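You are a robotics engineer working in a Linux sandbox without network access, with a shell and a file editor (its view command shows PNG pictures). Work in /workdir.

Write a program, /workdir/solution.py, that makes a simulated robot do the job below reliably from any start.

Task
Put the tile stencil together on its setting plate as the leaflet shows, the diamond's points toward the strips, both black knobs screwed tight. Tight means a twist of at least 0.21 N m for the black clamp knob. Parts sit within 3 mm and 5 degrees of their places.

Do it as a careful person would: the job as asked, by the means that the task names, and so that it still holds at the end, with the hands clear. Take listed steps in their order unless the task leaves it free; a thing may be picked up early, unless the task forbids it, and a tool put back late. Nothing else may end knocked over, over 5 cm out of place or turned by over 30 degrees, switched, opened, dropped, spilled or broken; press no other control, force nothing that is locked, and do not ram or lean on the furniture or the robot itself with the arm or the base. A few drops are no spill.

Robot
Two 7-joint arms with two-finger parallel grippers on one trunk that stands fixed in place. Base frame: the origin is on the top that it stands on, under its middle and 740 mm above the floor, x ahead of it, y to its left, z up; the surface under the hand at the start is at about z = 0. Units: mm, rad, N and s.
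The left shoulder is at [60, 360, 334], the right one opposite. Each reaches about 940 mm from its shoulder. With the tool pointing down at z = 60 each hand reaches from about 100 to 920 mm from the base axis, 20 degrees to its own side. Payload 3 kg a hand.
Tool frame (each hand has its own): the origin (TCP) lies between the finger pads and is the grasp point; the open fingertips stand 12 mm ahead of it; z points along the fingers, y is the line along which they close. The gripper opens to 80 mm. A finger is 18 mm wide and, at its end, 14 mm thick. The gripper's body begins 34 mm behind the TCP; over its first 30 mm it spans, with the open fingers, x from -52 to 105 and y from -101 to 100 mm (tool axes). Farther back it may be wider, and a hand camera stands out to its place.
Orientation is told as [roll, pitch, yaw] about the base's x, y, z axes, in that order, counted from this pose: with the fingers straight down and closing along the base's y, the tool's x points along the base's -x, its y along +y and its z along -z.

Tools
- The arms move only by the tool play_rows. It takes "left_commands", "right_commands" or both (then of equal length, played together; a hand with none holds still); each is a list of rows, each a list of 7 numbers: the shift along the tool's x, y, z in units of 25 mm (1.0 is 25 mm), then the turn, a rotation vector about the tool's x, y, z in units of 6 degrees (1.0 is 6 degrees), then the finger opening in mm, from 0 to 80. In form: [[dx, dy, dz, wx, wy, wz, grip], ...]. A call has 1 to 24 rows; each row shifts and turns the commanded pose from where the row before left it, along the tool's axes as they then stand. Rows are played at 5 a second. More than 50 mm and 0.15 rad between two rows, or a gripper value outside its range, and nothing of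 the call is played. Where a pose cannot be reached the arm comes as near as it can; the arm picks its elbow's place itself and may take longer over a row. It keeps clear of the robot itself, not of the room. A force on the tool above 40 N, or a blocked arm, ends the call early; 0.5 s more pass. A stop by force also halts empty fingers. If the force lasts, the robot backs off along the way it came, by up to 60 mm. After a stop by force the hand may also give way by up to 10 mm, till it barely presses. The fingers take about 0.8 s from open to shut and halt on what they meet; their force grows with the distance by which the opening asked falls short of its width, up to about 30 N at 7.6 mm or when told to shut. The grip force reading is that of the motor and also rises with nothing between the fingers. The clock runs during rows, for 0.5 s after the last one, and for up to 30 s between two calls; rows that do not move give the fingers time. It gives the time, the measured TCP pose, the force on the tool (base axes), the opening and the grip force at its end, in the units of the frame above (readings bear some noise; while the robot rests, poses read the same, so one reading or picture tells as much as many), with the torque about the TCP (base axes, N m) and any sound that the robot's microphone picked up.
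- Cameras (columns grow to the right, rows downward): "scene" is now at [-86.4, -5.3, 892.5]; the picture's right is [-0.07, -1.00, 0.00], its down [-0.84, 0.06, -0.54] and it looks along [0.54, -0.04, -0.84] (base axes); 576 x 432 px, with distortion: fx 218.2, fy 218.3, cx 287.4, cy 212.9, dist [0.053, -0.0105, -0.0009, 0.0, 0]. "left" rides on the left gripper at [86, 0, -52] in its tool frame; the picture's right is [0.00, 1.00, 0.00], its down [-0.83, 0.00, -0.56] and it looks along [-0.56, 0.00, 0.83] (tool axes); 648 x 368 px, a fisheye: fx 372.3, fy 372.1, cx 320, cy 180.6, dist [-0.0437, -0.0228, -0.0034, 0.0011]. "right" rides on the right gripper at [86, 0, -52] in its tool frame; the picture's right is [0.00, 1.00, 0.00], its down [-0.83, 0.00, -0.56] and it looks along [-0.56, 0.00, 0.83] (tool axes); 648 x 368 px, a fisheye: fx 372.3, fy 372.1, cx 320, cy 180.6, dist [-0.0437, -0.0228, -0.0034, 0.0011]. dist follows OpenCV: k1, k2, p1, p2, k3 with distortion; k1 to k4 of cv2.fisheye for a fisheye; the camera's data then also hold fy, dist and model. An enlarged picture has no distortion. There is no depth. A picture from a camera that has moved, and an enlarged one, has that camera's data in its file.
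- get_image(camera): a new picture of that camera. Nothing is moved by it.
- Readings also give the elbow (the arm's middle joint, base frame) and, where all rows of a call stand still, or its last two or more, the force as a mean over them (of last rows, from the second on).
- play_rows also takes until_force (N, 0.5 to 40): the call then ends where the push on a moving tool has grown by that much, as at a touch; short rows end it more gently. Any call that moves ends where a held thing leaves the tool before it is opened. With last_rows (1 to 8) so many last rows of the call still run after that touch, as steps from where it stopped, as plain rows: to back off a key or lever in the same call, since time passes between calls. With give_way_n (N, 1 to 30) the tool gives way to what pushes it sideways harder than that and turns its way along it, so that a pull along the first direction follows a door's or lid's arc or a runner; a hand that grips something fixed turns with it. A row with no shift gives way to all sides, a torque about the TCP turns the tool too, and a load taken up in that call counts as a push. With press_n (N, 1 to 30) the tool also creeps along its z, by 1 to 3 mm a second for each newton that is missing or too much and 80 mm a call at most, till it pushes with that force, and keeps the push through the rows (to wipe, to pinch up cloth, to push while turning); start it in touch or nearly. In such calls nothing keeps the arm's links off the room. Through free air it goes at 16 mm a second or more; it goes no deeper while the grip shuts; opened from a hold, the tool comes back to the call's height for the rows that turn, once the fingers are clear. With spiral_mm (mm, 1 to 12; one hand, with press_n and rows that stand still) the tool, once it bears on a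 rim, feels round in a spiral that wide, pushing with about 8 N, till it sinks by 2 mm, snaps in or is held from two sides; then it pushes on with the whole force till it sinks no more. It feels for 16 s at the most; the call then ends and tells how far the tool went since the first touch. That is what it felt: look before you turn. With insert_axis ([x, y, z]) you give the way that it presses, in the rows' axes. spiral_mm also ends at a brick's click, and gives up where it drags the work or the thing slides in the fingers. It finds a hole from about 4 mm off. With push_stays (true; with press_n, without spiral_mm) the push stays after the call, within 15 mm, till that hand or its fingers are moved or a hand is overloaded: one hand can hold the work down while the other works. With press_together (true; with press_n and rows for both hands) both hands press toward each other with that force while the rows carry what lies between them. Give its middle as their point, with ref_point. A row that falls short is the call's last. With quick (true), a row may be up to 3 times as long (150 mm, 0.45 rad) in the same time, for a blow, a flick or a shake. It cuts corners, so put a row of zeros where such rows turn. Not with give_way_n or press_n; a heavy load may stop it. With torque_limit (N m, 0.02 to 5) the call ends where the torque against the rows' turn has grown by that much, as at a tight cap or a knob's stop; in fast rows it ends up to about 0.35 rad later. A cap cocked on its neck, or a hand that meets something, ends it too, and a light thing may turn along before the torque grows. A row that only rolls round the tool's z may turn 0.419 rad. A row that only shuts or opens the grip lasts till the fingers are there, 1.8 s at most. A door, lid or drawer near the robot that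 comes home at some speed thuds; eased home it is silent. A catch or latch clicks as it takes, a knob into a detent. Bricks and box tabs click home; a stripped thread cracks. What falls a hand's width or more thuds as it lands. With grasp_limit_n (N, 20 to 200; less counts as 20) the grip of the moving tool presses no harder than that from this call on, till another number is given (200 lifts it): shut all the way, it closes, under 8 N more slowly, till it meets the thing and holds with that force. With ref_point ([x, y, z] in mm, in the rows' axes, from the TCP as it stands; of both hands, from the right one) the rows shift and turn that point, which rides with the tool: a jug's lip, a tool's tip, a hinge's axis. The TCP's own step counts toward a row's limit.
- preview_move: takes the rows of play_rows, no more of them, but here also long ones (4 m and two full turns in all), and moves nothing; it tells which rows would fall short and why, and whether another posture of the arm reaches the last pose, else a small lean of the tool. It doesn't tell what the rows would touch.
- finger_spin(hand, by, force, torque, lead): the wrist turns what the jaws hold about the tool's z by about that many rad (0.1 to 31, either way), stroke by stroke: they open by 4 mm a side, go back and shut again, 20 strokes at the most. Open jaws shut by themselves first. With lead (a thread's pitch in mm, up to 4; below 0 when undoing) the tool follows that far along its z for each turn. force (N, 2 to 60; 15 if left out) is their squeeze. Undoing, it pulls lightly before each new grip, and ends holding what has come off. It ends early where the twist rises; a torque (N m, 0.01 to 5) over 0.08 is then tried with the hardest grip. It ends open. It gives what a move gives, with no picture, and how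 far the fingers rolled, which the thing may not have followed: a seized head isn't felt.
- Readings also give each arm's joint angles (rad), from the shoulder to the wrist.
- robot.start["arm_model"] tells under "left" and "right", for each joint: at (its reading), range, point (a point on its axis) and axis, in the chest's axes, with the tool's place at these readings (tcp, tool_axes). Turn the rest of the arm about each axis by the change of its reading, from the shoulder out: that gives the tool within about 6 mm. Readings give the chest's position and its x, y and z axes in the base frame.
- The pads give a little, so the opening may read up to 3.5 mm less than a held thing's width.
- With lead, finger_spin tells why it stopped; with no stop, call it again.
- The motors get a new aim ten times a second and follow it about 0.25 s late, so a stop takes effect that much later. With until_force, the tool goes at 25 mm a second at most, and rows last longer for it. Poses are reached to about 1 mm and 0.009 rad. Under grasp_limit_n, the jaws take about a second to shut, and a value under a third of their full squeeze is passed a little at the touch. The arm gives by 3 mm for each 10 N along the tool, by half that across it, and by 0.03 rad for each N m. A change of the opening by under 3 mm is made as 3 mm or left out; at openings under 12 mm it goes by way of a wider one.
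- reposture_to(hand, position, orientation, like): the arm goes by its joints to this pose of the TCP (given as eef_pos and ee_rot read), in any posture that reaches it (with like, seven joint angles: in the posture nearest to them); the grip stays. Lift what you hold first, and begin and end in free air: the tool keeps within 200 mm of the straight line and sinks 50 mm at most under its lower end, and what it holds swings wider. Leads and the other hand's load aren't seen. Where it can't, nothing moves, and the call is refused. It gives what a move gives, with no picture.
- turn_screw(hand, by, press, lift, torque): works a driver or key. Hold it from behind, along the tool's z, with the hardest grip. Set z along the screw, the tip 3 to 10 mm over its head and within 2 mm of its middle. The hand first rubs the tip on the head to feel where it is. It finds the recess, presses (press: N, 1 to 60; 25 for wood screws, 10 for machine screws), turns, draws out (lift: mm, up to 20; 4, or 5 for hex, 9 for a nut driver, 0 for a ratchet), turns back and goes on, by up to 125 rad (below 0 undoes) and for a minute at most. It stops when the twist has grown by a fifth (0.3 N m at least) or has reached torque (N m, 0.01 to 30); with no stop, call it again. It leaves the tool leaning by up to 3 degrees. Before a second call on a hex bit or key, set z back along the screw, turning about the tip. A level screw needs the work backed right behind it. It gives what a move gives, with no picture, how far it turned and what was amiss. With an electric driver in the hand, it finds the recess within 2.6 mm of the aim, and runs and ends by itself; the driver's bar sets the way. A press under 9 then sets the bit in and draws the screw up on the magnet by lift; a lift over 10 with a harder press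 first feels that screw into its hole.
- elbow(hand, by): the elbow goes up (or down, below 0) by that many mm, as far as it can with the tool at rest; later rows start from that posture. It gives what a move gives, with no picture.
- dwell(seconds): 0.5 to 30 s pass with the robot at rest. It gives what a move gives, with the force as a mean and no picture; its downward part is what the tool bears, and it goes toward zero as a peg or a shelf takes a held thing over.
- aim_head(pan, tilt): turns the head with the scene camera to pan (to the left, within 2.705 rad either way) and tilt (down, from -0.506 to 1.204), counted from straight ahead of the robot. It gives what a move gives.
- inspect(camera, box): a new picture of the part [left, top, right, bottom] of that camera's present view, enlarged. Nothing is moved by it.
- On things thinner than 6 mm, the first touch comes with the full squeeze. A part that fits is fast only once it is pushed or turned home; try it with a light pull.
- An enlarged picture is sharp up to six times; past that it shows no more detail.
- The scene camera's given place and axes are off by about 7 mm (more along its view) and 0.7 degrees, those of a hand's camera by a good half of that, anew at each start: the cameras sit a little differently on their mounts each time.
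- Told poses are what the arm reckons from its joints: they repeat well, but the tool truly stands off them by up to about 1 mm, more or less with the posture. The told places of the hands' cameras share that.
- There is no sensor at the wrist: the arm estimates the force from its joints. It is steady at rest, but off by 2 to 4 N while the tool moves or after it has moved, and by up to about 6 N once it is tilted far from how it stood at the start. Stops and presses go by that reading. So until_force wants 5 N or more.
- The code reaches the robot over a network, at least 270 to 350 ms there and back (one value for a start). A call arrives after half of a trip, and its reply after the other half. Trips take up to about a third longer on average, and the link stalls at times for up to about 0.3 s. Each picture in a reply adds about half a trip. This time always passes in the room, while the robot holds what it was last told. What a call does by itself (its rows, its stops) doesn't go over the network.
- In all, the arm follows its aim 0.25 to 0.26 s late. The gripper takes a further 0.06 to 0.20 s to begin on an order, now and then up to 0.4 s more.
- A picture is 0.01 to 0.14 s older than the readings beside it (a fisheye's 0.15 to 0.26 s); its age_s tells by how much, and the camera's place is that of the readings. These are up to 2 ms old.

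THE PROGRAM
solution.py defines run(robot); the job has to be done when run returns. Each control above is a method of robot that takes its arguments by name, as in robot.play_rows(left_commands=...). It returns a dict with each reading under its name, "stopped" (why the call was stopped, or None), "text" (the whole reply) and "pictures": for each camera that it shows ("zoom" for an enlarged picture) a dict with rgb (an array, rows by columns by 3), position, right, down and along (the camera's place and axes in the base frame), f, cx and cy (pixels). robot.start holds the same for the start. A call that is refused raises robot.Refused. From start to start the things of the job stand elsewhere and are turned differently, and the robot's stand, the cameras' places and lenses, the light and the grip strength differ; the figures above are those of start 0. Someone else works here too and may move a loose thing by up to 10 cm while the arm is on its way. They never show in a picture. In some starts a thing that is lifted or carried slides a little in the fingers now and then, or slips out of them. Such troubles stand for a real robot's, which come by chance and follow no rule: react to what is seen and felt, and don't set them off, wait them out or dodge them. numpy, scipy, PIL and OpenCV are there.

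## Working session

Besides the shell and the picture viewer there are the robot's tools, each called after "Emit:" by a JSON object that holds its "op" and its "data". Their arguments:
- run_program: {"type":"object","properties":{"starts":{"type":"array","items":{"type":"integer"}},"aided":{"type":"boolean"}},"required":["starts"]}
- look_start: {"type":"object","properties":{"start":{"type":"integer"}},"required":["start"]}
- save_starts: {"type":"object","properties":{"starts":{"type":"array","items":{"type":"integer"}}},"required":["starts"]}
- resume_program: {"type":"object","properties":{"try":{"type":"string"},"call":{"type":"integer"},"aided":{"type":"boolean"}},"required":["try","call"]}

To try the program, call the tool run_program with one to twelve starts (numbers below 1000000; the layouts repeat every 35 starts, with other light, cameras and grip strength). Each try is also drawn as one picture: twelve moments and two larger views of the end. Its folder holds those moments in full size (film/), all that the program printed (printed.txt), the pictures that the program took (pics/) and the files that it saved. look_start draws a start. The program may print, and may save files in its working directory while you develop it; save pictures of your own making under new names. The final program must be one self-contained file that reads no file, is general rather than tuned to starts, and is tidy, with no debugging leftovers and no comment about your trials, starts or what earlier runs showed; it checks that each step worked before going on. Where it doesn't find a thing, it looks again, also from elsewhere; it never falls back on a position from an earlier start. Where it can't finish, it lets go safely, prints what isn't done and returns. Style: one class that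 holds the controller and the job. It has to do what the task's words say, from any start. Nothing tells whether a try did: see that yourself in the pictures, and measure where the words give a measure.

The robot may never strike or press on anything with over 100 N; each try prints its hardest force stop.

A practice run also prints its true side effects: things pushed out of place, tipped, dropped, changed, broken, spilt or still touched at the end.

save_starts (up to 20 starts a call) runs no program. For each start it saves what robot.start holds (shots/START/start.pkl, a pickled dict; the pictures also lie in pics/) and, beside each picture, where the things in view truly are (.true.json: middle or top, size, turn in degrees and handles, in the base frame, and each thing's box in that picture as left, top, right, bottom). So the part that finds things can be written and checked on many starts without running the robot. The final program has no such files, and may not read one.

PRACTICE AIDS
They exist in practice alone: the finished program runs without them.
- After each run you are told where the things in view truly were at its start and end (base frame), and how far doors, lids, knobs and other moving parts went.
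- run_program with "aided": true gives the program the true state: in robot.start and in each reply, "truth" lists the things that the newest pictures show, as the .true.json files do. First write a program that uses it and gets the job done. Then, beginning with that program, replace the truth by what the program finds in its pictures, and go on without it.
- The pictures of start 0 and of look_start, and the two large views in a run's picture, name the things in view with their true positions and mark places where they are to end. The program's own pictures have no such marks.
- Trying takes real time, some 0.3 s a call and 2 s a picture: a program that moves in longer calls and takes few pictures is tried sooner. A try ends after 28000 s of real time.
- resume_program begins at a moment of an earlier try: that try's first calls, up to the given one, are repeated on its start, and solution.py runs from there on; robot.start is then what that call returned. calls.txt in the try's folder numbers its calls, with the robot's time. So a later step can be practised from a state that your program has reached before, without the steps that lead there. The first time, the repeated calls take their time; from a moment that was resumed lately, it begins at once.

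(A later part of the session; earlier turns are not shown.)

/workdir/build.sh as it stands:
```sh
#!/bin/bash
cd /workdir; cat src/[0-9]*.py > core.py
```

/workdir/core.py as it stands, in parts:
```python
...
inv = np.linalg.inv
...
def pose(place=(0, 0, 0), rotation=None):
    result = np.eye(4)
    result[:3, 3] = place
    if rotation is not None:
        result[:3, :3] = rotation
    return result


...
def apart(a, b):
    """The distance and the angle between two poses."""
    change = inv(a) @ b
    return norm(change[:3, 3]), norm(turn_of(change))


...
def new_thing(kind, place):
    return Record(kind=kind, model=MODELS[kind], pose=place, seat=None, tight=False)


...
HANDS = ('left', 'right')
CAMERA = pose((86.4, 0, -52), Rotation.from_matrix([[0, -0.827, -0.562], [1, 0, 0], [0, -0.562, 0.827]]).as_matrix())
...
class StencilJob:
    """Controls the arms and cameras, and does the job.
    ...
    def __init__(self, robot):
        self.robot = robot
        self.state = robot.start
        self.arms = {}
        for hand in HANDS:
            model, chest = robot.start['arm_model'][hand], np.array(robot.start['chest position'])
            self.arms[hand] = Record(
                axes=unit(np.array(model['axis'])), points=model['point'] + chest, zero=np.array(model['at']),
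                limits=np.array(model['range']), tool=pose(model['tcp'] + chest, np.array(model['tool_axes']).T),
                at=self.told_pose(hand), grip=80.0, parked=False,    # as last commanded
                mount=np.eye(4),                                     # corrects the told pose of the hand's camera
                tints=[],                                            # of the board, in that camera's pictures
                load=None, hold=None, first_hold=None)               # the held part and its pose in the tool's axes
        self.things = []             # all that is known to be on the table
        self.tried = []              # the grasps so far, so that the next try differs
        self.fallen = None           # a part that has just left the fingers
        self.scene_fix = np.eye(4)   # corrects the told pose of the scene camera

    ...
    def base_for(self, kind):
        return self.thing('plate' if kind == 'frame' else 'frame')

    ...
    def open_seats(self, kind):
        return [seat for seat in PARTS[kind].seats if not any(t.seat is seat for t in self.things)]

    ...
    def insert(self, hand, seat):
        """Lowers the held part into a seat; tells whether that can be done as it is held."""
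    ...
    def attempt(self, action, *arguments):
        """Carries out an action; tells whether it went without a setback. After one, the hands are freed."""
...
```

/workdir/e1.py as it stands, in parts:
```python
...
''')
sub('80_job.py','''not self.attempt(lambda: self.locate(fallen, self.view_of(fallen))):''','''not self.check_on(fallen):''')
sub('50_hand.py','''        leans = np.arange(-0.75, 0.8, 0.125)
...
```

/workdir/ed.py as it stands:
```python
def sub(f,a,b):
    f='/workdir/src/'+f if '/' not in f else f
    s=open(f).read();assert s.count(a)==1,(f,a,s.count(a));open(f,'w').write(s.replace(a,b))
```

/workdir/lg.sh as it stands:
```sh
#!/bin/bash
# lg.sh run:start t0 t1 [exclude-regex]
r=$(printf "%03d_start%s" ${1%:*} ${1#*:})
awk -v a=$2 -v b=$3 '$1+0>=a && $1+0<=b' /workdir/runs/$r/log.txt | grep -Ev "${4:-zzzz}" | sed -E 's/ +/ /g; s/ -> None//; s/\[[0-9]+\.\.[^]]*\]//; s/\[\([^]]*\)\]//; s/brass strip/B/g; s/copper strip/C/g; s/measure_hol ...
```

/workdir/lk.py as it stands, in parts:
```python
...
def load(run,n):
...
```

```bash
cd /workdir; W=220 ./lg.sh 40:152 1623 1650 | head -50; sed -n 1,200p hooks.py | grep -n "def after_look" -A8
```

```text
1623.5 confirm diamond(373.8,119.7,29.6 y-175.4 t0.4)  left (374.1,120.1,54.7 y5.1 t179.3)
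1625.3 travel left (374.9,120.4,129.7 y5.1 t179.3) -> True 
1625.3 look left -> view127 call 476 q[ 0.81 -0.03 -0.16 2.74 0.01 0.44 -2.42] F[0.6, -1.1, 1.0] 
1625.3 mb view127 -> True frame(374.2,119.3,18.9 y49.7 t0.4) n1 met 0.64 col 0.91 sh 0.58 
1625.3 measure_in_seat diamond(373.8,119.7,29.6 y-175.4 t0.4)  view127 -> there True h-1.1 tw1.2 scores 0.64 0.77 0.77 0.76 0.47 0.22 sh0.88 
1625.3 = confirm -> True 
1625.3 review 
1631.6 travel left (326.7,155.7,200.9 y142.6 t180.0) -> True 
1631.6 look left -> view128 call 479 q[ 0.53 -0.44 0.15 2.9 0.09 0.68 -0.06] F[0.6, -0.1, -1.6] 
1631.6 mb view128 -> True frame(373.0,120.1,18.5 y49.6 t0.2) n1 met 0.61 col 0.83 sh 0.69 
1631.6 measure_in_seat B(392.5,103.7,19.0 y49.7 t0.4)  view128 -> there True h0.8 tw0.0 scores 0.61 0.62 0.62 0.63 0.63 0.63 0.46 0.36 0.32 0.16 0.20 0.19 sh0.85 
1631.6 mb view128 -> True frame(372.9,120.1,18.5 y49.6 t0.0) n1 met 0.62 col 0.83 sh 0.70 
1631.6 measure_in_seat B(354.7,135.6,18.5 y49.6 t0.2)  view128 -> there True h1.4 tw0.0 scores 0.62 0.67 0.67 0.67 0.68 0.68 0.36 0.58 0.63 0.15 0.16 0.17 sh0.63 
1631.6 mb view128 -> True frame(372.9,120.1,18.6 y49.6 t0.1) n1 met 0.63 col 0.83 sh 0.71 
1631.6 measure_in_seat C(388.5,138.4,18.5 y139.6 t0.0)  view128 -> there True h-0.1 tw0.0 scores 0.63 0.56 0.56 0.51 0.51 0.56 0.51 0.25 0.53 0.26 0.23 0.25 sh0.84 
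1631.6 mb view128 -> True frame(372.9,120.2,18.6 y49.6 t0.2) n1 met 0.63 col 0.83 sh 0.71 
1631.6 measure_in_seat C(357.4,101.9,18.5 y139.6 t0.1)  view128 -> there True h0.6 tw0.0 scores 0.63 0.54 0.54 0.51 0.51 0.53 0.51 0.50 0.51 0.49 0.39 0.45 sh0.89 
1631.6 mb view128 -> True frame(372.9,120.2,18.6 y49.6 t0.2) n1 met 0.63 col 0.83 sh 0.71 
1631.6 measure_in_seat ring(304.9,114.6,18.6 y49.6 t0.2)  view128 -> there True h-1.0 tw0.0 scores 0.63 0.76 0.76 0.75 0.61 0.28 sh0.84 
1631.6 mb view128 -> True frame(372.9,120.2,18.6 y49.6 t0.2) n1 met 0.63 col 0.83 sh 0.71 
1631.6 measure_in_seat ring(378.4,52.2,18.4 y79.6 t0.2)  view128 -> there True h-0.1 tw0.0 scores 0.63 0.65 0.65 0.65 0.40 0.22 sh0.69 
1631.6 mb view128 -> True frame(372.9,120.2,18.6 y49.7 t0.2) n1 met 0.64 col 0.83 sh 0.71 
1631.6 measure_in_seat ring(440.9,125.7,18.5 y79.6 t0.2)  view128 -> there True h-0.2 tw0.0 scores 0.64 0.67 0.67 0.67 0.43 0.19 sh0.70 
1631.6 mb view128 -> True frame(372.9,120.2,18.6 y49.7 t0.2) n1 met 0.64 col 0.83 sh 0.71 
1631.6 measure_in_seat ring(367.3,188.2,18.9 y19.7 t0.2)  view128 -> there True h0.8 tw0.0 scores 0.64 0.76 0.76 0.75 0.75 0.27 sh0.87 
1631.6 mb view128 -> True frame(372.9,120.2,18.6 y49.7 t0.3) n1 met 0.64 col 0.83 sh 0.71 
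1631.6 measure_in_seat diamond(372.9,120.2,18.6 y-175.3 t0.2)  view128 -> there True h0.1 tw0.9 scores 0.64 0.67 0.67 0.67 0.44 0.32 sh0.83 
1631.6 install handle 
1631.6 examine handle 
1637.7 travel left (567.0,425.5,117.5 y-150.6 t165.8) -> True 
1637.7 look left -> view129 call 482 q[ 0.05 0.35 -0.18 2.17 0.1 0.88 0.3 ] F[-1.6, 0.1, 0.2] 
1637.7 locate handle(539.7,420.9,8.0 y-61.7 t14.2) view129
1637.7 sightings handle(539.7,420.9,8.0 y-61.7 t14.2) view129 25 ->  score 0.45 (534.1,422.1,9.4 y-62.3 t12.2) sh0.91 [1.8s]
1637.7 sightings handle(539.7,420.9,8.0 y-61.7 t14.2) view129 130 ->  score 0.51 (536.2,421.8,2.6 y-62.8 t2.8) sh0.90 [2.3s]
1647.2 travel left (533.5,458.7,158.3 y95.7 t180.0) -> True 
1647.2 look left -> view130 call 485 q[-0.2 0.1 -0. 2.45 -0.01 0.59 -1.67] F[1.8, 0.7, -0.1] 
1647.2 sightings handle(536.2,421.8,2.6 y-62.8 t2.8) view130 60 ->  score 0.72 (534.5,421.4,9.4 y-62.1 t9.6) sh0.80 
1647.2 measure_twice score 0.57 (534.2,421.8,9.5 y-62.3 t9.7)
1647.2 = locate handle(534.5,422.1,8.3 y-62.3 t9.7) [9.0s]
1647.2 = examine -> handle(534.5,422.1,8.3 y-62.3 t9.7) [9.1s]
1647.2 approach handle(534.5,422.1,8.3 y-62.3 t9.7) 
57:def after_look(j,v,hand):
58-    N[0]+=1;v.n=N[0]
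59-    pickle.dump(dict(snapshot(j),hand=hand,pic=j.robot.pic[hand],opening=j.state[hand+'_opening'],truth=j.robot.truth,call=j.robot.calls),open(f'look{N[0]:03d}.pkl','wb'))
60-    return f'call {j.robot.calls} tool{D(v.tool)} q{j.joints(hand)} F{j.state[hand+"_ft_force"]}'
61-def install():
62-    for n in ('find_bench','examine','approach','take','put_down','insert','screw','install','hand_over','press_home','search','survey','tighten','confirm','review','line_up','drag_clear','skim'): wrap(n,enter=True)
63-    wrap('calibrate',lambda j,r,h:f'mount {j.arms[h].mount[:3,3]} {turn_of(j.arms[h].mount)*1000} plate {D(j.thing("plate").pose)}',True)
64-    wrap('take_stock',lambda j,r,v:'; '.join(short(t) for t in j.things))
65-    wrap('look',after_look)
```

```bash
cd /workdir; python3 - <<'EOF'
from ed import sub
sub('80_job.py',"""        for hand in HANDS:
            self.attempt(self.park, hand)
""","""        for hand in HANDS * 2:
            self.attempt(self.park, hand)
""")
EOF
./build.sh; cat > inject.py <<'EOF'
import sys
sys.path.insert(0,'/workdir')
import os
import hooks, core as K
from core import *
import pickle
def make(path,fix=None):
    def find_bench(j):
        cwd=os.getcwd();os.chdir('/workdir')
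        import lk
        d=lk.load(*path);os.chdir(cwd)
        for k,p,pl in d.things:
            t=new_thing(k,p);j.things.append(t)
            if pl: t.seat=min(j.open_seats(k),key=lambda s:apart(j.base_for(k).pose@s[0],p)[0]);t.tight=True
        j.arms[d.view.hand].mount=inv(d.view.tool@CAMERA)@d.view.camera
        j.arms[d.view.hand].tints=[d.view.wood]*5
        for h in HANDS: j.arms[h].parked=h!=d.view.hand
        if fix: fix(j)
    K.StencilJob.find_bench=find_bench
EOF
cat > solution.py <<'EOF'
import sys
sys.path.insert(0,'/workdir')
import inject,hooks
inject.make(('36:149',95))
run=hooks.run
EOF
python3 -c "
from t15 import *
d=load('36:149',95);print([(k,pl) for k,p,pl in d.things],d.view.hand,d.view.wood)"; head -12 lk.py
```

```text
[('board', False), ('plate', False), ('leaflet', False), ('frame', True), ('handle', True), ('brass strip', True), ('brass strip', True), ('copper strip', True), ('copper strip', True), ('ring', True), ('ring', True), ('ring', True), ('ring', True), ('diamond', True), ('knob', False), ('knob', True), ('holder', False), ('holder', False), ('holder', False), ('holder', False)] left [0.29 0.28]
# view logged looks: python3 lk.py run out cols scale n...
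from dv import *
import sys
def RUN(r):
    a,b=str(r).split(':');return f'{int(a):03d}_start{b}'
def load(run,n):
    d=pickle.load(open(glob.glob(f'/workdir/runs/{RUN(run)}/look{n:03d}.pkl')[0],'rb'))
    a=d['arms'][d['hand']];told=camera_of(d['pic']);tool=told@inv(CAMERA)
    v=make_view(d['pic'],told@a['mount'],[finger_triangles(tool,d['opening'])]);v.tool=tool;v.hand=d['hand']
    v.wood=np.median(a['tints'],0) if a.get('tints') else wood_tint(v,GROUND[norm(GROUND-[p for k,p,_ in d['things'] if k=='plate'][0][:3,3],axis=1)>150])
    d['view']=v;d['arm']=a
    d['T']=[Record(kind=k,model=MODELS[k],pose=(tool@a['hold'] if i==a['load'] else p),placed=pl) for i,(k,p,pl) in enumerate(d['things'])]
```

Emit:
{"op": "resume_program", "data": {"try": "036_start149", "call": 415}}

```text
start 149: the program ran to its end; ended at 1265 s after 109 calls; force stops 0; side effects: none; picture: runs/041_start149/film.png
truly, at the start (base frame, mm): setting plate middle [406.0, 183.0, 19.0], turned 97.0 degrees; stencil frame middle [464.0, -194.0, 31.0], turned 98.0 degrees; brass strip middle [248.0, 415.0, 23.0], turned -90.0 degrees; copper strip middle [303.0, 415.0, 23.0], turned -90.0 degrees; brass strip middle [413.0, 415.0, 23.0], turned -90.0 degrees; copper strip middle [358.0, 415.0, 23.0], turned -90.0 degrees; brass ring middle [282.0, 22.0, 23.0], turned -72.0 degrees; brass ring middle [150.0, -112.0, 11.0], turned 108.0 degrees; brass ring middle [138.0, 16.0, 11.0], turned 89.0 degrees; brass ring middle [283.0, -86.0, 23.0], turned -26.0 degrees; copper diamond middle [309.0, -231.0, 23.0], turned 27.0 degrees; stencil handle middle [531.0, 465.0, 35.0], turned -56.0 degrees; black clamp knob middle [160.0, -174.0, 10.0], turned -56.0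 degrees; black clamp knob middle [162.0, -273.0, 10.0], turned 28.0 degrees; stencil leaflet middle [640.0, 145.0, 133.0], turned -90.0 degrees; stencil ware board middle [353.0, 150.0, 10.0], turned -90.0 degrees
truly, at the end (base frame, mm): setting plate middle [406.0, 183.0, 19.0], turned 97.0 degrees; stencil frame middle [406.0, 183.0, 37.0], turned 96.0 degrees; brass strip middle [382.0, 180.0, 29.0], turned 96.0 degrees; copper strip middle [403.0, 207.0, 29.0], turned -174.0 degrees; brass strip middle [430.0, 186.0, 29.0], turned -84.0 degrees; copper strip middle [409.0, 159.0, 29.0], turned 7.0 degrees; brass ring middle [364.0, 130.0, 29.0], turned -76.0 degrees; brass ring middle [448.0, 237.0, 29.0], turned 140.0 degrees; brass ring middle [353.0, 226.0, 29.0], turned 125.0 degrees; brass ring middle [459.0, 141.0, 29.0], turned -15.0 degrees; stencil handle middle [405.0, 183.0, 65.0], turned -84.0 degrees; black clamp knob middle [415.0, 95.0, 53.0], turned 90.0 degrees; black clamp knob middle [396.0, 270.0, 53.0], turned -86.0 degrees
Setback: the left arm did not get through: stopped in row 9 (left hand): the arm was blocked (arm near the robot's body); the commanded pose is now the measured one
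```

```bash
cd /workdir; W=200 ./lg.sh 41:149 0 3000 | grep -v "sightings\|take_stock\| mb \| mh \|False" | head -60
```

```text
 859.8 find_bench 
 859.8 install knob 
 859.8 examine knob 
 864.1 travel left (101.0,-219.8,96.7 y94.1 t162.8) -> True 
 864.1 look left -> view1 call 3 q[ 1.8 0.45 -0.24 2.27 0.52 0.15 -0.39] F[-0.9, -1.4, -0.5] 
 864.1 locate knob(104.0,-261.2,0.0 y-171.4 t0.1) view1
 864.1 = locate knob(103.6,-261.4,0.1 y-149.3 t0.8) 
 864.1 = examine -> knob(103.6,-261.4,0.1 y-149.3 t0.8) [2.8s]
 864.1 approach knob(103.6,-261.4,0.1 y-149.3 t0.8) 
 864.1 drag_clear knob(103.6,-261.4,0.1 y-149.3 t0.8) 
 864.1 # 5 play_rows stopped in row 9 (left hand): the arm was blocked (arm near the robot's body); the commanded pose is now the m | 
 886.1 travel RAISED RuntimeError("the left arm did not get through: stopped in row 9 (left hand): the arm was blocked (arm near the robot's body); the commanded pose is now the measured one")
 886.1 drag_clear RAISED RuntimeError("the left arm did not get through: stopped in row 9 (left hand): the arm was blocked (arm near the robot's body); the commanded pose is now the measured one")
 886.1 install RAISED RuntimeError("the left arm did not get through: stopped in row 9 (left hand): the arm was blocked (arm near the robot's body); the commanded pose is now the measured one")
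 887.5 set_grip left 0.00 -> 0.00 
 891.1 set_grip left 0.00 -> 0.00 
 893.2 install knob 
 893.2 examine knob 
 898.5 travel left (100.8,-219.9,96.8 y94.0 t162.8) -> True 
 898.5 look left -> view2 call 12 q[ 1.66 0.44 -0.12 2.29 0.28 0.12 -0.22] F[1.4, 0.4, 1.4] 
 898.5 locate knob(103.6,-261.4,0.1 y-149.3 t0.8) view2
 898.5 = locate knob(103.7,-261.7,0.1 y-176.1 t0.8) 
 898.5 = examine -> knob(103.7,-261.7,0.1 y-176.1 t0.8) [2.9s]
 898.5 approach knob(103.7,-261.7,0.1 y-176.1 t0.8) 
 898.5 drag_clear knob(103.7,-261.7,0.1 y-176.1 t0.8) 
 922.0 travel left (107.4,-254.4,53.1 y63.9 t137.0)  -> True 
 922.0 # 16 play_rows stopped in row 11 (left hand): the force on the tool changed by as much as was asked; the commanded pose now l | 
 925.1 feel left (107.4,-254.4,20.1 y63.9 t137.0) 6.00 -> 14.05 at(108.5,-254.1,34.1 y64.0 t137.1) F[-0.1, 0.6, 3.4] 
 929.6 install knob 
 929.6 examine knob 
 934.2 travel left (109.6,-177.0,83.6 y79.3 t149.8) -> True 
 934.2 look left -> view3 call 21 q[ 1.03 0.5 0.31 2.5 -0.36 -0.33 -0.11] F[0.4, -0.7, 0.2] 
 934.2 locate knob(100.6,-216.8,0.1 y-176.1 t0.8) view3
 934.2 = locate knob(99.8,-257.2,5.6 y-93.7 t52.1) 
 961.7 travel right (104.8,-179.6,66.1 y-93.7 t127.9) -> True 
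 961.7 look right -> view4 call 31 q[ 0.78 0.25 0.56 2.75 -0.24 1.11 0.11] F[-2.3, -0.7, -1.1] 
 961.7 locate knob(99.8,-257.2,5.6 y-93.7 t52.1) view4
 985.5 travel left (127.8,-218.1,96.0 y47.9 t162.8) -> True 
 985.5 look left -> view5 call 40 q[ 0.93 0.49 0.48 2.23 0.08 0.3 -1.03] F[0.3, 0.8, 1.6] 
 985.5 measure_twice score 0.62 (102.3,-257.3,7.7 y-56.4 t55.2)
 985.5 = locate knob(102.3,-258.0,6.0 y-87.5 t55.2) [3.7s]
 985.5 = examine -> knob(102.3,-258.0,6.0 y-87.5 t55.2) [8.3s]
 985.5 approach knob(102.3,-258.0,6.0 y-87.5 t55.2) 
 996.2 travel left (110.4,-218.7,58.2 y75.0 t142.0)  -> True 
 996.2 = approach -> plan[left knob(102.3,-258.0,6.0 y-87.5 t55.2) tool(103.2,-245.5,22.7 y75.0 t142.0) grasp(6.6,1.5,19.8 y165.8 t158.7)] [2.6s]
 996.2 take plan[left knob(102.3,-258.0,6.0 y-87.5 t55.2) tool(103.2,-245.5,22.7 y75.0 t142.0) grasp(6.6,1.5,19.8 y165.8 t158.7)]
1000.8 feel left (103.2,-245.5,22.7 y75.0 t142.0) -> 0.47 at(103.2,-245.5,22.7 y75.0 t142.0) F[1.0, -1.0, 2.5] 
1002.6 set_grip left 0.00 -> 27.30 
1005.1 look left -> view6 call 48 q[ 0.97 0.68 0.4 2.35 -0.28 -0.42 -0.33] F[0.6, -2.1, 0.7] 
1005.1 insert left 
1005.1 put_down left
1009.5 travel left (354.9,-150.5,60.2 y41.6 t167.6)  -> True 
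1009.5 # 51 play_rows stopped in row 12 (left hand): the force on the tool changed by as much as was asked; the commanded pose now l | 
1012.7 feel left (354.9,-150.5,30.2 y41.6 t167.6) 6.00 -> 5.62 at(355.8,-149.8,35.7 y41.5 t167.9) F[0.0, 0.3, 0.3] 
1014.4 set_grip left 40.30 -> 40.30 
1016.5 install knob 
1016.5 examine knob 
1040.8 travel right (372.1,-130.9,105.7 y-133.9 t164.8) -> True 
1040.8 look right -> view7 call 62 q[ 0.42 0.11 0.22 2.59 -0.1 0.71 -0.08] F[-3.7, 0.9, -2.2] 
1040.8 locate knob(354.9,-148.8,14.5 y-133.9 t15.2) view7
```

```bash
cd /workdir; cat src/10_geom.py src/30_vision.py; sed -n 1,100p src/40_find.py; python3 -m pyflakes core.py 2>&1 | head; grep -n "^class \|open(\|print(\|import " core.py
```

```text
"""Assembles the tile stencil on its setting plate.

Parts are found by colour and shape, and measured by fitting the edges of their
models to the pictures. Lengths are in mm, angles in rad, poses are 4 x 4 matrices.
"""
import heapq
import itertools
from types import SimpleNamespace as Record

import cv2
import numpy as np
from scipy.optimize import least_squares
from scipy.spatial import cKDTree
from scipy.spatial.transform import Rotation

# ---------------------------------------------------------------- poses

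X, Y, Z = np.eye(3)
TOOL_DOWN = np.diag([-1.0, 1.0, -1.0])
inv = np.linalg.inv
norm = np.linalg.norm


def turn(vector):
    return cv2.Rodrigues(np.asarray(vector, float))[0]


def turn_of(rotation):
    return Rotation.from_matrix(rotation[:3, :3]).as_rotvec()


def pose(place=(0, 0, 0), rotation=None):
    result = np.eye(4)
    result[:3, 3] = place
    if rotation is not None:
        result[:3, :3] = rotation
    return result


def flat(x, y, z, yaw=0.0):
    return pose((x, y, z), turn(Z * yaw))


def apply(transform, points):
    return np.asarray(points) @ transform[:3, :3].T + transform[:3, 3]


def unit(vectors):
    return vectors / np.maximum(norm(vectors, axis=-1, keepdims=True), 1e-9)


def yaw_of(transform):
    return np.arctan2(transform[1, 0], transform[0, 0])


def tilt_of(transform):
    return np.arccos(np.clip(transform[2, 2], -1, 1))


def nudged(transform, step, centre):
    """Shifts a pose by step[:3] and turns it by step[3:] about a centre, in base axes."""
    rotation = turn(step[3:])
    return pose(centre + step[:3] - rotation @ centre, rotation) @ transform


def offset(a, b, point):
    """The shift of a point of the body, and the body's turn, from pose a to pose b."""
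    return np.r_[apply(b, point) - apply(a, point), turn_of(b @ inv(a))]


def apart(a, b):
    """The distance and the angle between two poses."""
    change = inv(a) @ b
    return norm(change[:3, 3]), norm(turn_of(change))


def alike(a, b, distance, angle):
    return max(np.divide(apart(a, b), (distance, angle))) < 1


def raised(transform, height):
    return pose(Z * height) @ transform


def covariance(axes, spreads):
    """Three spreads of place and three of turn along the axes of a pose, as a covariance in base axes."""
    both = np.kron(np.eye(2), axes[:3, :3])
    return both @ np.diag(np.square(spreads)) @ both.T


def blend(a, b, share):
    rotation = a[:3, :3] @ turn(turn_of(inv(a) @ b) * share)
    return pose(a[:3, 3] + share * (b[:3, 3] - a[:3, 3]), rotation)


# ---------------------------------------------------------------- shapes

def prism(outline, low, high, place=np.eye(4)):
    """The faces of an outline drawn out along z."""
    outline = np.array(outline, float)
    if cv2.contourArea(outline.astype(np.float32), True) < 0:
        outline = outline[::-1]
    bottom, top = (np.c_[outline, np.full(len(outline), z)] for z in (low, high))
    sides = [np.array([bottom[i - 1], bottom[i], top[i], top[i - 1]]) for i in range(len(outline))]
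    return [apply(place, face) for face in [bottom[::-1], top] + sides]


def block(xs, ys, zs):
    return prism([(xs[0], ys[0]), (xs[1], ys[0]), (xs[1], ys[1]), (xs[0], ys[1])], *zs)


def wall(outline, near, far, yaw=0.0):
    """An upright outline in x and z that fills y from near to far, then turned about z."""
    return prism(outline, -far, -near, flat(0, 0, 0, yaw) @ pose(rotation=turn(X * np.pi / 2)))


def lathe(profile, sides, x=0.0, phase=0.0):
    """The faces of an anticlockwise outline in radius and height, swept round z."""
    angles = phase + np.arange(sides) * 2 * np.pi / sides
    rims = [np.c_[x + r * np.cos(angles), r * np.sin(angles), np.full(sides, z)] for r, z in profile]
    faces = []
    for k, i in itertools.product(range(len(rims)), range(sides)):
        faces.append(np.array([rims[k - 1][i - 1], rims[k - 1][i], rims[k][i], rims[k][i - 1]]))
    return faces


def triangles_of(face, normal):
    """Cuts a flat polygon into triangles by clipping its ears."""
    corners, result = list(face), []
    while len(corners) > 3:
        for i in range(len(corners)):
            ear = np.array([corners[i - 2], corners[i - 1], corners[i]])
            inward = np.cross(normal, np.roll(ear, -1, 0) - ear)
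            depth = np.array(corners) @ inward.T - (inward * ear).sum(1)
            covered = (depth > -1e-6).all(1) & ((np.abs(depth) < 1e-6).sum(1) < 2)
            if inward[0] @ (ear[2] - ear[0]) > 1e-6 and not covered.any():
                break
        result.append(ear)
        del corners[i - 1]
    return result + [np.array(corners)]


def mesh(*pieces, spacing=2.0, least=1):
    """Triangles, edge samples and surface samples of (colour, faces) pieces."""
    triangles, colours, edges = [], [], []
    for colour, faces in pieces:
        sides = {}
        for face in faces:
            face = face[norm(face - np.roll(face, 1, 0), axis=1) > 1e-6]
            if len(face) < 3:
                continue
            normal = unit(np.cross(face, np.roll(face, -1, 0)).sum(0))
            cut = triangles_of(face, normal)
            triangles += cut
            colours += [colour] * len(cut)
            for a, b in zip(face, np.roll(face, -1, 0)):
                sides.setdefault(tuple(sorted((tuple(a.round(3)), tuple(b.round(3))))), []).append(normal)
        for ends, normals in sides.items():
            a, b = np.array(ends)
            bend = normals[0] @ normals[-1]
            if bend < 0.9999:
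                count = max(least, round(norm(b - a) / spacing))
                edges += [np.r_[a + (b - a) * (i + 0.5) / count, unit(b - a), normals[0], normals[-1], bend < 0.8]
                          for i in range(count)]
    triangles, edges = np.array(triangles), np.array(edges)
    across = np.cross(triangles[:, 1] - triangles[:, 0], triangles[:, 2] - triangles[:, 0])
    area = np.cumsum(norm(across, axis=1)) / 2
    count = int(area[-1] / (1.5 * spacing) ** 2)
    owner = np.searchsorted(area, (np.arange(count) + 0.5) * area[-1] / count)
    u, v = np.sqrt(np.arange(count) * 0.7548777 % 1), np.arange(count) * 0.5698403 % 1
    skin = np.einsum('nk,nkd->nd', np.c_[1 - u, u * (1 - v), u * v], triangles[owner])
    corners = np.unique(triangles.reshape(-1, 3).round(3), axis=0)
    centre = (corners.min(0) + corners.max(0)) / 2
    return Record(triangles=triangles, edge=edges[:, :3], tangent=edges[:, 3:6],
                  flanks=edges[:, 6:12].reshape(-1, 2, 3), sharp=edges[:, 12] > 0, skin=skin,
                  skin_normal=unit(across)[owner], skin_colour=np.array(colours)[owner],
                  cloud=np.r_[skin, edges[:, :3]], corners=corners, centre=centre,
                  radius=norm(corners - centre, axis=1).max())


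# ---------------------------------------------------------------- pictures

def make_view(picture, camera, blockers=()):
    """A picture with the pose of its camera and the triangles that block its sight."""
    rgb = picture['rgb'].astype(np.float32)
    corner = 1.0 if picture.get('model') == 'fisheye' else 0.5
    return Record(rgb=cv2.GaussianBlur(rgb, (0, 0), 0.7), camera=camera, eye=camera[:3, 3],
                  focal=np.array([picture['f'], picture.get('fy', picture['f'])]),
                  middle=np.array([picture['cx'], picture['cy']]) - corner, size=np.array(rgb.shape[1::-1]),
                  lens=picture.get('model'), dist=picture.get('dist'), blockers=list(blockers),
                  wood=None, colours=None)


def camera_of(picture):
    axes = np.c_[picture['right'], picture['down'], picture['along']]
    return pose(picture['position'], Rotation.from_matrix(axes).as_matrix())


def stitched(pictures):
    """Joins enlarged pictures of one camera at rest, evening out their exposure."""
    focal = np.mean([p['f'] for p in pictures])
    spans = [(np.array([(0, 0), p['rgb'].shape[1::-1]]) - (p['cx'], p['cy'])) * focal / p['f'] for p in pictures]
    low, high = np.min(spans, (0, 1)), np.max(spans, (0, 1))
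    size = tuple((high - low).astype(int))
    total = np.zeros((*size[::-1], 4), np.float32)
    for picture, span in zip(pictures, spans):
        scale = focal / picture['f']
        warp = np.c_[np.eye(2) * scale, span[0] - low + (scale - 1) / 2]
        layer = np.dstack([picture['rgb'], np.ones(picture['rgb'].shape[:2])]).astype(np.float32)
        layer = cv2.warpAffine(layer, warp, size)
        shared = (layer[..., 3] > 0.99) & (total[..., 3] > 0.99)
        if shared.any():
            layer[..., :3] *= np.median((total[shared, :3] / total[shared, 3:] + 1) / (layer[shared, :3] + 1), 0)
        total += layer
    total[total[..., 3] < 0.01] = 70, 130, 70, 1   # the gaps get a colour that no part has
    return dict(pictures[0], rgb=total[..., :3] / total[..., 3:], f=focal, cx=-low[0], cy=-low[1])


def project(view, points):
    local = (points - view.eye) @ view.camera[:3, :3]
    plane = local[..., :2] / np.maximum(local[..., 2:], 1.0)
    if view.lens == 'fisheye':
        radius = np.maximum(norm(plane, axis=-1, keepdims=True), 1e-9)
        angle = np.arctan(radius)
        plane = plane * angle * np.polyval([*view.dist[::-1], 1], np.minimum(angle, 1.2) ** 2) / radius
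    elif view.lens:
        squared = np.minimum((plane ** 2).sum(-1, keepdims=True), 4.0)
        plane = plane * np.polyval([view.dist[1], view.dist[0], 1], squared)
    return plane * view.focal + view.middle


def in_picture(view, pixels, margin=3):
    return ((pixels > margin) & (pixels < view.size - 1 - margin)).all(-1)


def sample(image, pixels):
    """Image values at a two-dimensional array of pixel places."""
    return cv2.remap(image, pixels.astype(np.float32), None, cv2.INTER_LINEAR, borderMode=cv2.BORDER_REPLICATE)


def hidden(eye, points, triangles):
    """Which of the points lie behind one of the triangles, seen from the eye."""
    rays = (points - eye).astype(np.float32)
    if not len(rays):
        return np.zeros(0, bool)
    a, b, c = (triangles - eye).astype(np.float32).transpose(1, 0, 2)
    normal = np.cross(b - a, c - a)
    front = (normal * a).sum(1) < 0
    a, b, c, normal = a[front], b[front], c[front], normal[front]
    rays *= 1 - 0.5 / norm(rays, axis=1, keepdims=True)
    hit = rays @ normal.T < (normal * a).sum(1)
    for first, second in ((a, b), (b, c), (c, a)):
        hit &= rays @ np.cross(first, second).T <= 0
    return hit.any(1)


def thinned(items, most):
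    return items[np.linspace(0, len(items) - 1, min(most, len(items))).astype(int)]


def seen_edges(view, model, place, others, most=600):
    """The indices of the model's edge samples that the view shows."""
    points = apply(place, model.edge)
    facing = np.einsum('nkd,nd->nk', model.flanks, (view.eye - points) @ place[:3, :3]) > 0
    keep = np.where(model.sharp, facing.any(1), facing[:, 0] != facing[:, 1])
    chosen = thinned(np.flatnonzero(keep & in_picture(view, project(view, points))), most)
    triangles = np.concatenate([apply(place, model.triangles), *others, *view.blockers])
    return chosen[~hidden(view.eye, points[chosen], triangles)]


def edge_matches(view, model, place, others, reach):
    """For each visible edge sample, the picture's strongest edges within reach (mm) across it."""
    chosen = seen_edges(view, model, place, others)
    if len(chosen) < 8:
        return None
    points = apply(place, model.edge[chosen])
    pixels = project(view, points)
    along = unit(project(view, points + 0.1 * model.tangent[chosen] @ place[:3, :3].T) - pixels)
    across = along[:, ::-1] * (1, -1)
    scale = view.focal[0] / norm(points - view.eye, axis=1)
    half = int(np.clip(2 * reach * np.median(scale), 8, 120))
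    line = pixels[:, None] + across[:, None] * (np.arange(-half - 2, half + 3) / 2)[None, :, None]
    profile = sum(sample(view.rgb, line + along[:, None] * shift) for shift in (-1.5, 0, 1.5)) / 3
    slope = norm(profile[:, 4:] - profile[:, :-4], axis=2)
    left, peak, right = slope[:, :-2], slope[:, 1:-1], slope[:, 2:]
    contrast = peak / (25 + profile[:, 3:-3].mean(2))
    strength = np.where((peak > left) & (peak >= right), contrast ** 2 / (contrast ** 2 + 0.15 ** 2), 0)
    strength *= np.minimum(1, 3 * peak / (peak.max(1, keepdims=True) + 1e-6))
    shift = (np.arange(1 - half, half) + (left - right) / np.minimum(2 * (left + right - 2 * peak), -1e-6)) / 2
    best = np.argsort(-strength, axis=1)[:, :4]
    return Record(view=view, local=model.edge[chosen], across=across, scale=scale,
                  target=(pixels * across).sum(1)[:, None] + np.take_along_axis(shift, best, 1),
                  strength=np.take_along_axis(strength, best, 1))


def fit(model, place, views, others, reach, sigma, prior=None):
    """Moves a model until its edges lie on those of the pictures.

    sigma tells how far it may stand off the prior pose: six spreads in base axes, or their
    covariance. The result holds the pose and the share of edges that were met.
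    """
    prior = place if prior is None else prior
    stiffness = inv(sigma if np.ndim(sigma) == 2 else np.diag(np.square(sigma)))
    result = Record(pose=place, met=0.0, count=0)
    for widths in (reach * np.geomspace(0.6, 0.2, 6), reach * np.geomspace(0.25, 0.03, 7)):
        matches = [m for m in (edge_matches(v, model, place, others, 2 * widths[0]) for v in views) if m]
        if not matches:
            return result
        for width in widths:
            centre = apply(place, model.centre)
            information, pull, met = np.zeros((6, 6)), np.zeros(6), []
            for m in matches:
                points = apply(place, m.local)
                spots = (project(m.view, points + 0.1 * np.eye(4, 3, -1)[:, None]) * m.across).sum(2)
                slope = (spots[1:] - spots[0]).T / 0.1
                jacobian = np.c_[slope, np.cross(points - centre, slope)]
                miss = m.target - spots[0][:, None]
                spread = np.hypot(width * m.scale, 0.6)
                weight = m.strength * np.exp(-0.5 * (miss / spread[:, None]) ** 2)
                weight /= (0.2 + weight.sum(1, keepdims=True)) * 9 * spread[:, None] ** 2
                information += jacobian.T @ (jacobian * weight.sum(1)[:, None])
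                pull += jacobian.T @ (weight * miss).sum(1)
                met.append((m.strength * np.exp(-0.5 * (miss / np.hypot(0.2 * m.scale, 0.6)[:, None]) ** 2)).max(1))
            step = np.linalg.solve(information + stiffness, pull + stiffness @ offset(place, prior, model.centre))
            place = nudged(place, step, centre)
        met = np.concatenate(met)
        result = Record(pose=place, met=met.mean(), count=len(met))
    return result


# ---------------------------------------------------------------- finding things

GROUND = np.mgrid[100:520:6, -500:600:6, 6:7].reshape(3, -1).T   # spots on the table in front of the robot
WOOD = (0.3, 0.3)                                                # the board's tint without a colour cast


def ramp(values, zero, one):
    return np.clip((values - zero) / (one - zero), 0, 1)


def tint_of(rgb):
    """How much more red than green, and green than blue, there is in colours."""
    return -np.diff(np.log(rgb + 4), axis=-1)


def rgb_at(view, points):
    pixels = project(view, points)
    column, row = pixels[in_picture(view, pixels)].astype(int).T
    return view.rgb[row, column]


def wood_tint(view, spots):
    """The commonest tint, other than green, at spots on the table: the board's wood as this camera shows it."""
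    tints = tint_of(rgb_at(view, spots))
    tints = thinned(np.r_[[WOOD], tints[tints[:, 0] > 0]], 400)
    near = norm(tints[:, None] - tints, axis=2) < 0.08
    return np.median(tints[near[near.sum(1).argmax()]], 0)


def wood_light(view):
    """For each pixel, how light the board's wood is near it."""
    light, ground = view.rgb.mean(2), rgb_at(view, GROUND)
    spots = ground[norm(tint_of(ground) - view.wood, axis=1) < 0.1]
    overall = np.median(spots.mean(1) if len(spots) > max(20, 0.1 * len(ground)) else light)
    wood = cv2.erode(np.float32(norm(tint_of(view.rgb) - view.wood, axis=2) < 0.1), np.ones((7, 7)))
    return (cv2.blur(light * wood, (121, 121)) + 0.05 * overall) / (cv2.blur(wood, (121, 121)) + 0.05)


def colours_of(view):
    """How much each pixel looks like each material, from 0 to 1, judged against the board's wood."""
    if view.colours is None:
        light, usual = view.rgb.mean(2), wood_light(view)
        red, yellow = (tint_of(view.rgb) - view.wood + WOOD).transpose(2, 0, 1)
        grey = ramp(yellow - red, 0.2, 0.11) * ramp(red, 0.22, 0.14)
        view.colours = {
            'brass': ramp(yellow, 0.41, 0.55) * ramp(red - 0.3 * yellow, 0.33, 0.26) * ramp(red, -0.1, 0),
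            'copper': ramp(yellow, 0.25, 0.36) * ramp(red - 0.3 * yellow, 0.25, 0.33),
            'board': ramp(np.hypot(red - 0.29, yellow - 0.29), 0.22, 0.13),
            'black': np.maximum(grey * ramp(light, 1.6 * usual, 1.2 * usual),
                                ramp(light, 0.55 * usual, 0.35 * usual) * ramp(yellow, 0.5, 0.35)),
            'white': ramp(yellow - red, 0.2, 0.11) * ramp(red, 0.26, 0.19) * ramp(light, usual, 1.4 * usual)}
    return view.colours


def stances(kind, propped):
    """The ways in which a thing may lie, as rotations; a strip may be propped up at one end."""
    def ways(tilt, spins, span, step, pitch=0.0):
        return [turn(Z * np.radians(yaw)) @ turn(Y * pitch) @ turn(X * np.radians(tilt)) @ turn(Z * np.radians(spin))
                for yaw in np.arange(-span / 2, span / 2, step) for spin in spins]

    if kind == 'ring':
        return [np.eye(3)] + ways(22, [0], 360, 45) + ways(90, [0], 180, 15)
    if kind == 'diamond':
        return ways(0, [0], 90, 10) + ways(25, range(0, 90, 15), 360, 45) + ways(90, [0], 180, 10)
    if kind == 'knob':
        return [np.eye(3), turn(X * np.pi)] + [r for tilt in (25, 58, 90, 150) for r in ways(tilt, [0], 360, 30)]
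    if kind in ('board', 'leaflet'):
        return ways(0, [0], 40, 2)
    if kind == 'plate':
        return ways(0, [0], 90, 3)
    if propped and 'strip' in kind:
        return stances(kind, False) + [r for tilt in (0, 90, -90) for r in ways(tilt, [0], 360, 6, 0.2)]
    return ways(0, [0], 180, 3) + ([] if kind == 'frame' else ways(90, [0], 360, 3))


def silhouette(triangles, eye, level, corner, pixel, shape):
    """The shadow that triangles throw from the eye onto a level grid."""
    facing = np.cross(triangles[:, 1] - triangles[:, 0], triangles[:, 2] - triangles[:, 0])
    rays = triangles[((eye - triangles[:, 0]) * facing).sum(1) > 0] - eye
    spots = eye[:2] + rays[..., :2] * (level - eye[2]) / np.minimum(rays[..., 2:], -1)
    image = np.zeros(shape, np.uint8)
    for triangle in np.clip((spots - corner) / pixel * 16, -1e6, 1e6).astype(np.int32):
        cv2.fillConvexPoly(image, triangle, 1, shift=4)
    return image


def colour_match(view, model, place, others):
    """How well the visible surface of a model has its colours, and how much of it is visible."""
    points = apply(place, model.skin)
    facing = (unit(view.eye - points) * (model.skin_normal @ place[:3, :3].T)).sum(1)
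    chosen = thinned(np.flatnonzero(facing > 0), 400)
    whole = facing[chosen].sum()
    chosen = chosen[in_picture(view, project(view, points[chosen]))]
    own = apply(place, model.triangles)
    chosen = chosen[~hidden(view.eye, points[chosen], np.concatenate([own, *others, *view.blockers]))]
    total = 0.0
    for colour in set(model.skin_colour[chosen]):
        part = chosen[model.skin_colour[chosen] == colour]
python3.13: No module named pyflakes
6:import heapq
7:import itertools
8:from types import SimpleNamespace as Record
10:import cv2
11:import numpy as np
12:from scipy.optimize import least_squares
13:from scipy.spatial import cKDTree
14:from scipy.spatial.transform import Rotation
884:class StencilJob:
1854:            print(f'Setback: {setback}')
1886:                print(f'Not done: {len(self.open_seats(kind))} x {kind}')
```

```bash
cd /workdir; ./build.sh; cp core.py solution.py; cp core.py old/core_042.py; python3 -c "import ast;ast.parse(open('solution.py').read());import solution;print('ok')"; grep -c "" solution.py
```

```text
ok
1890
```

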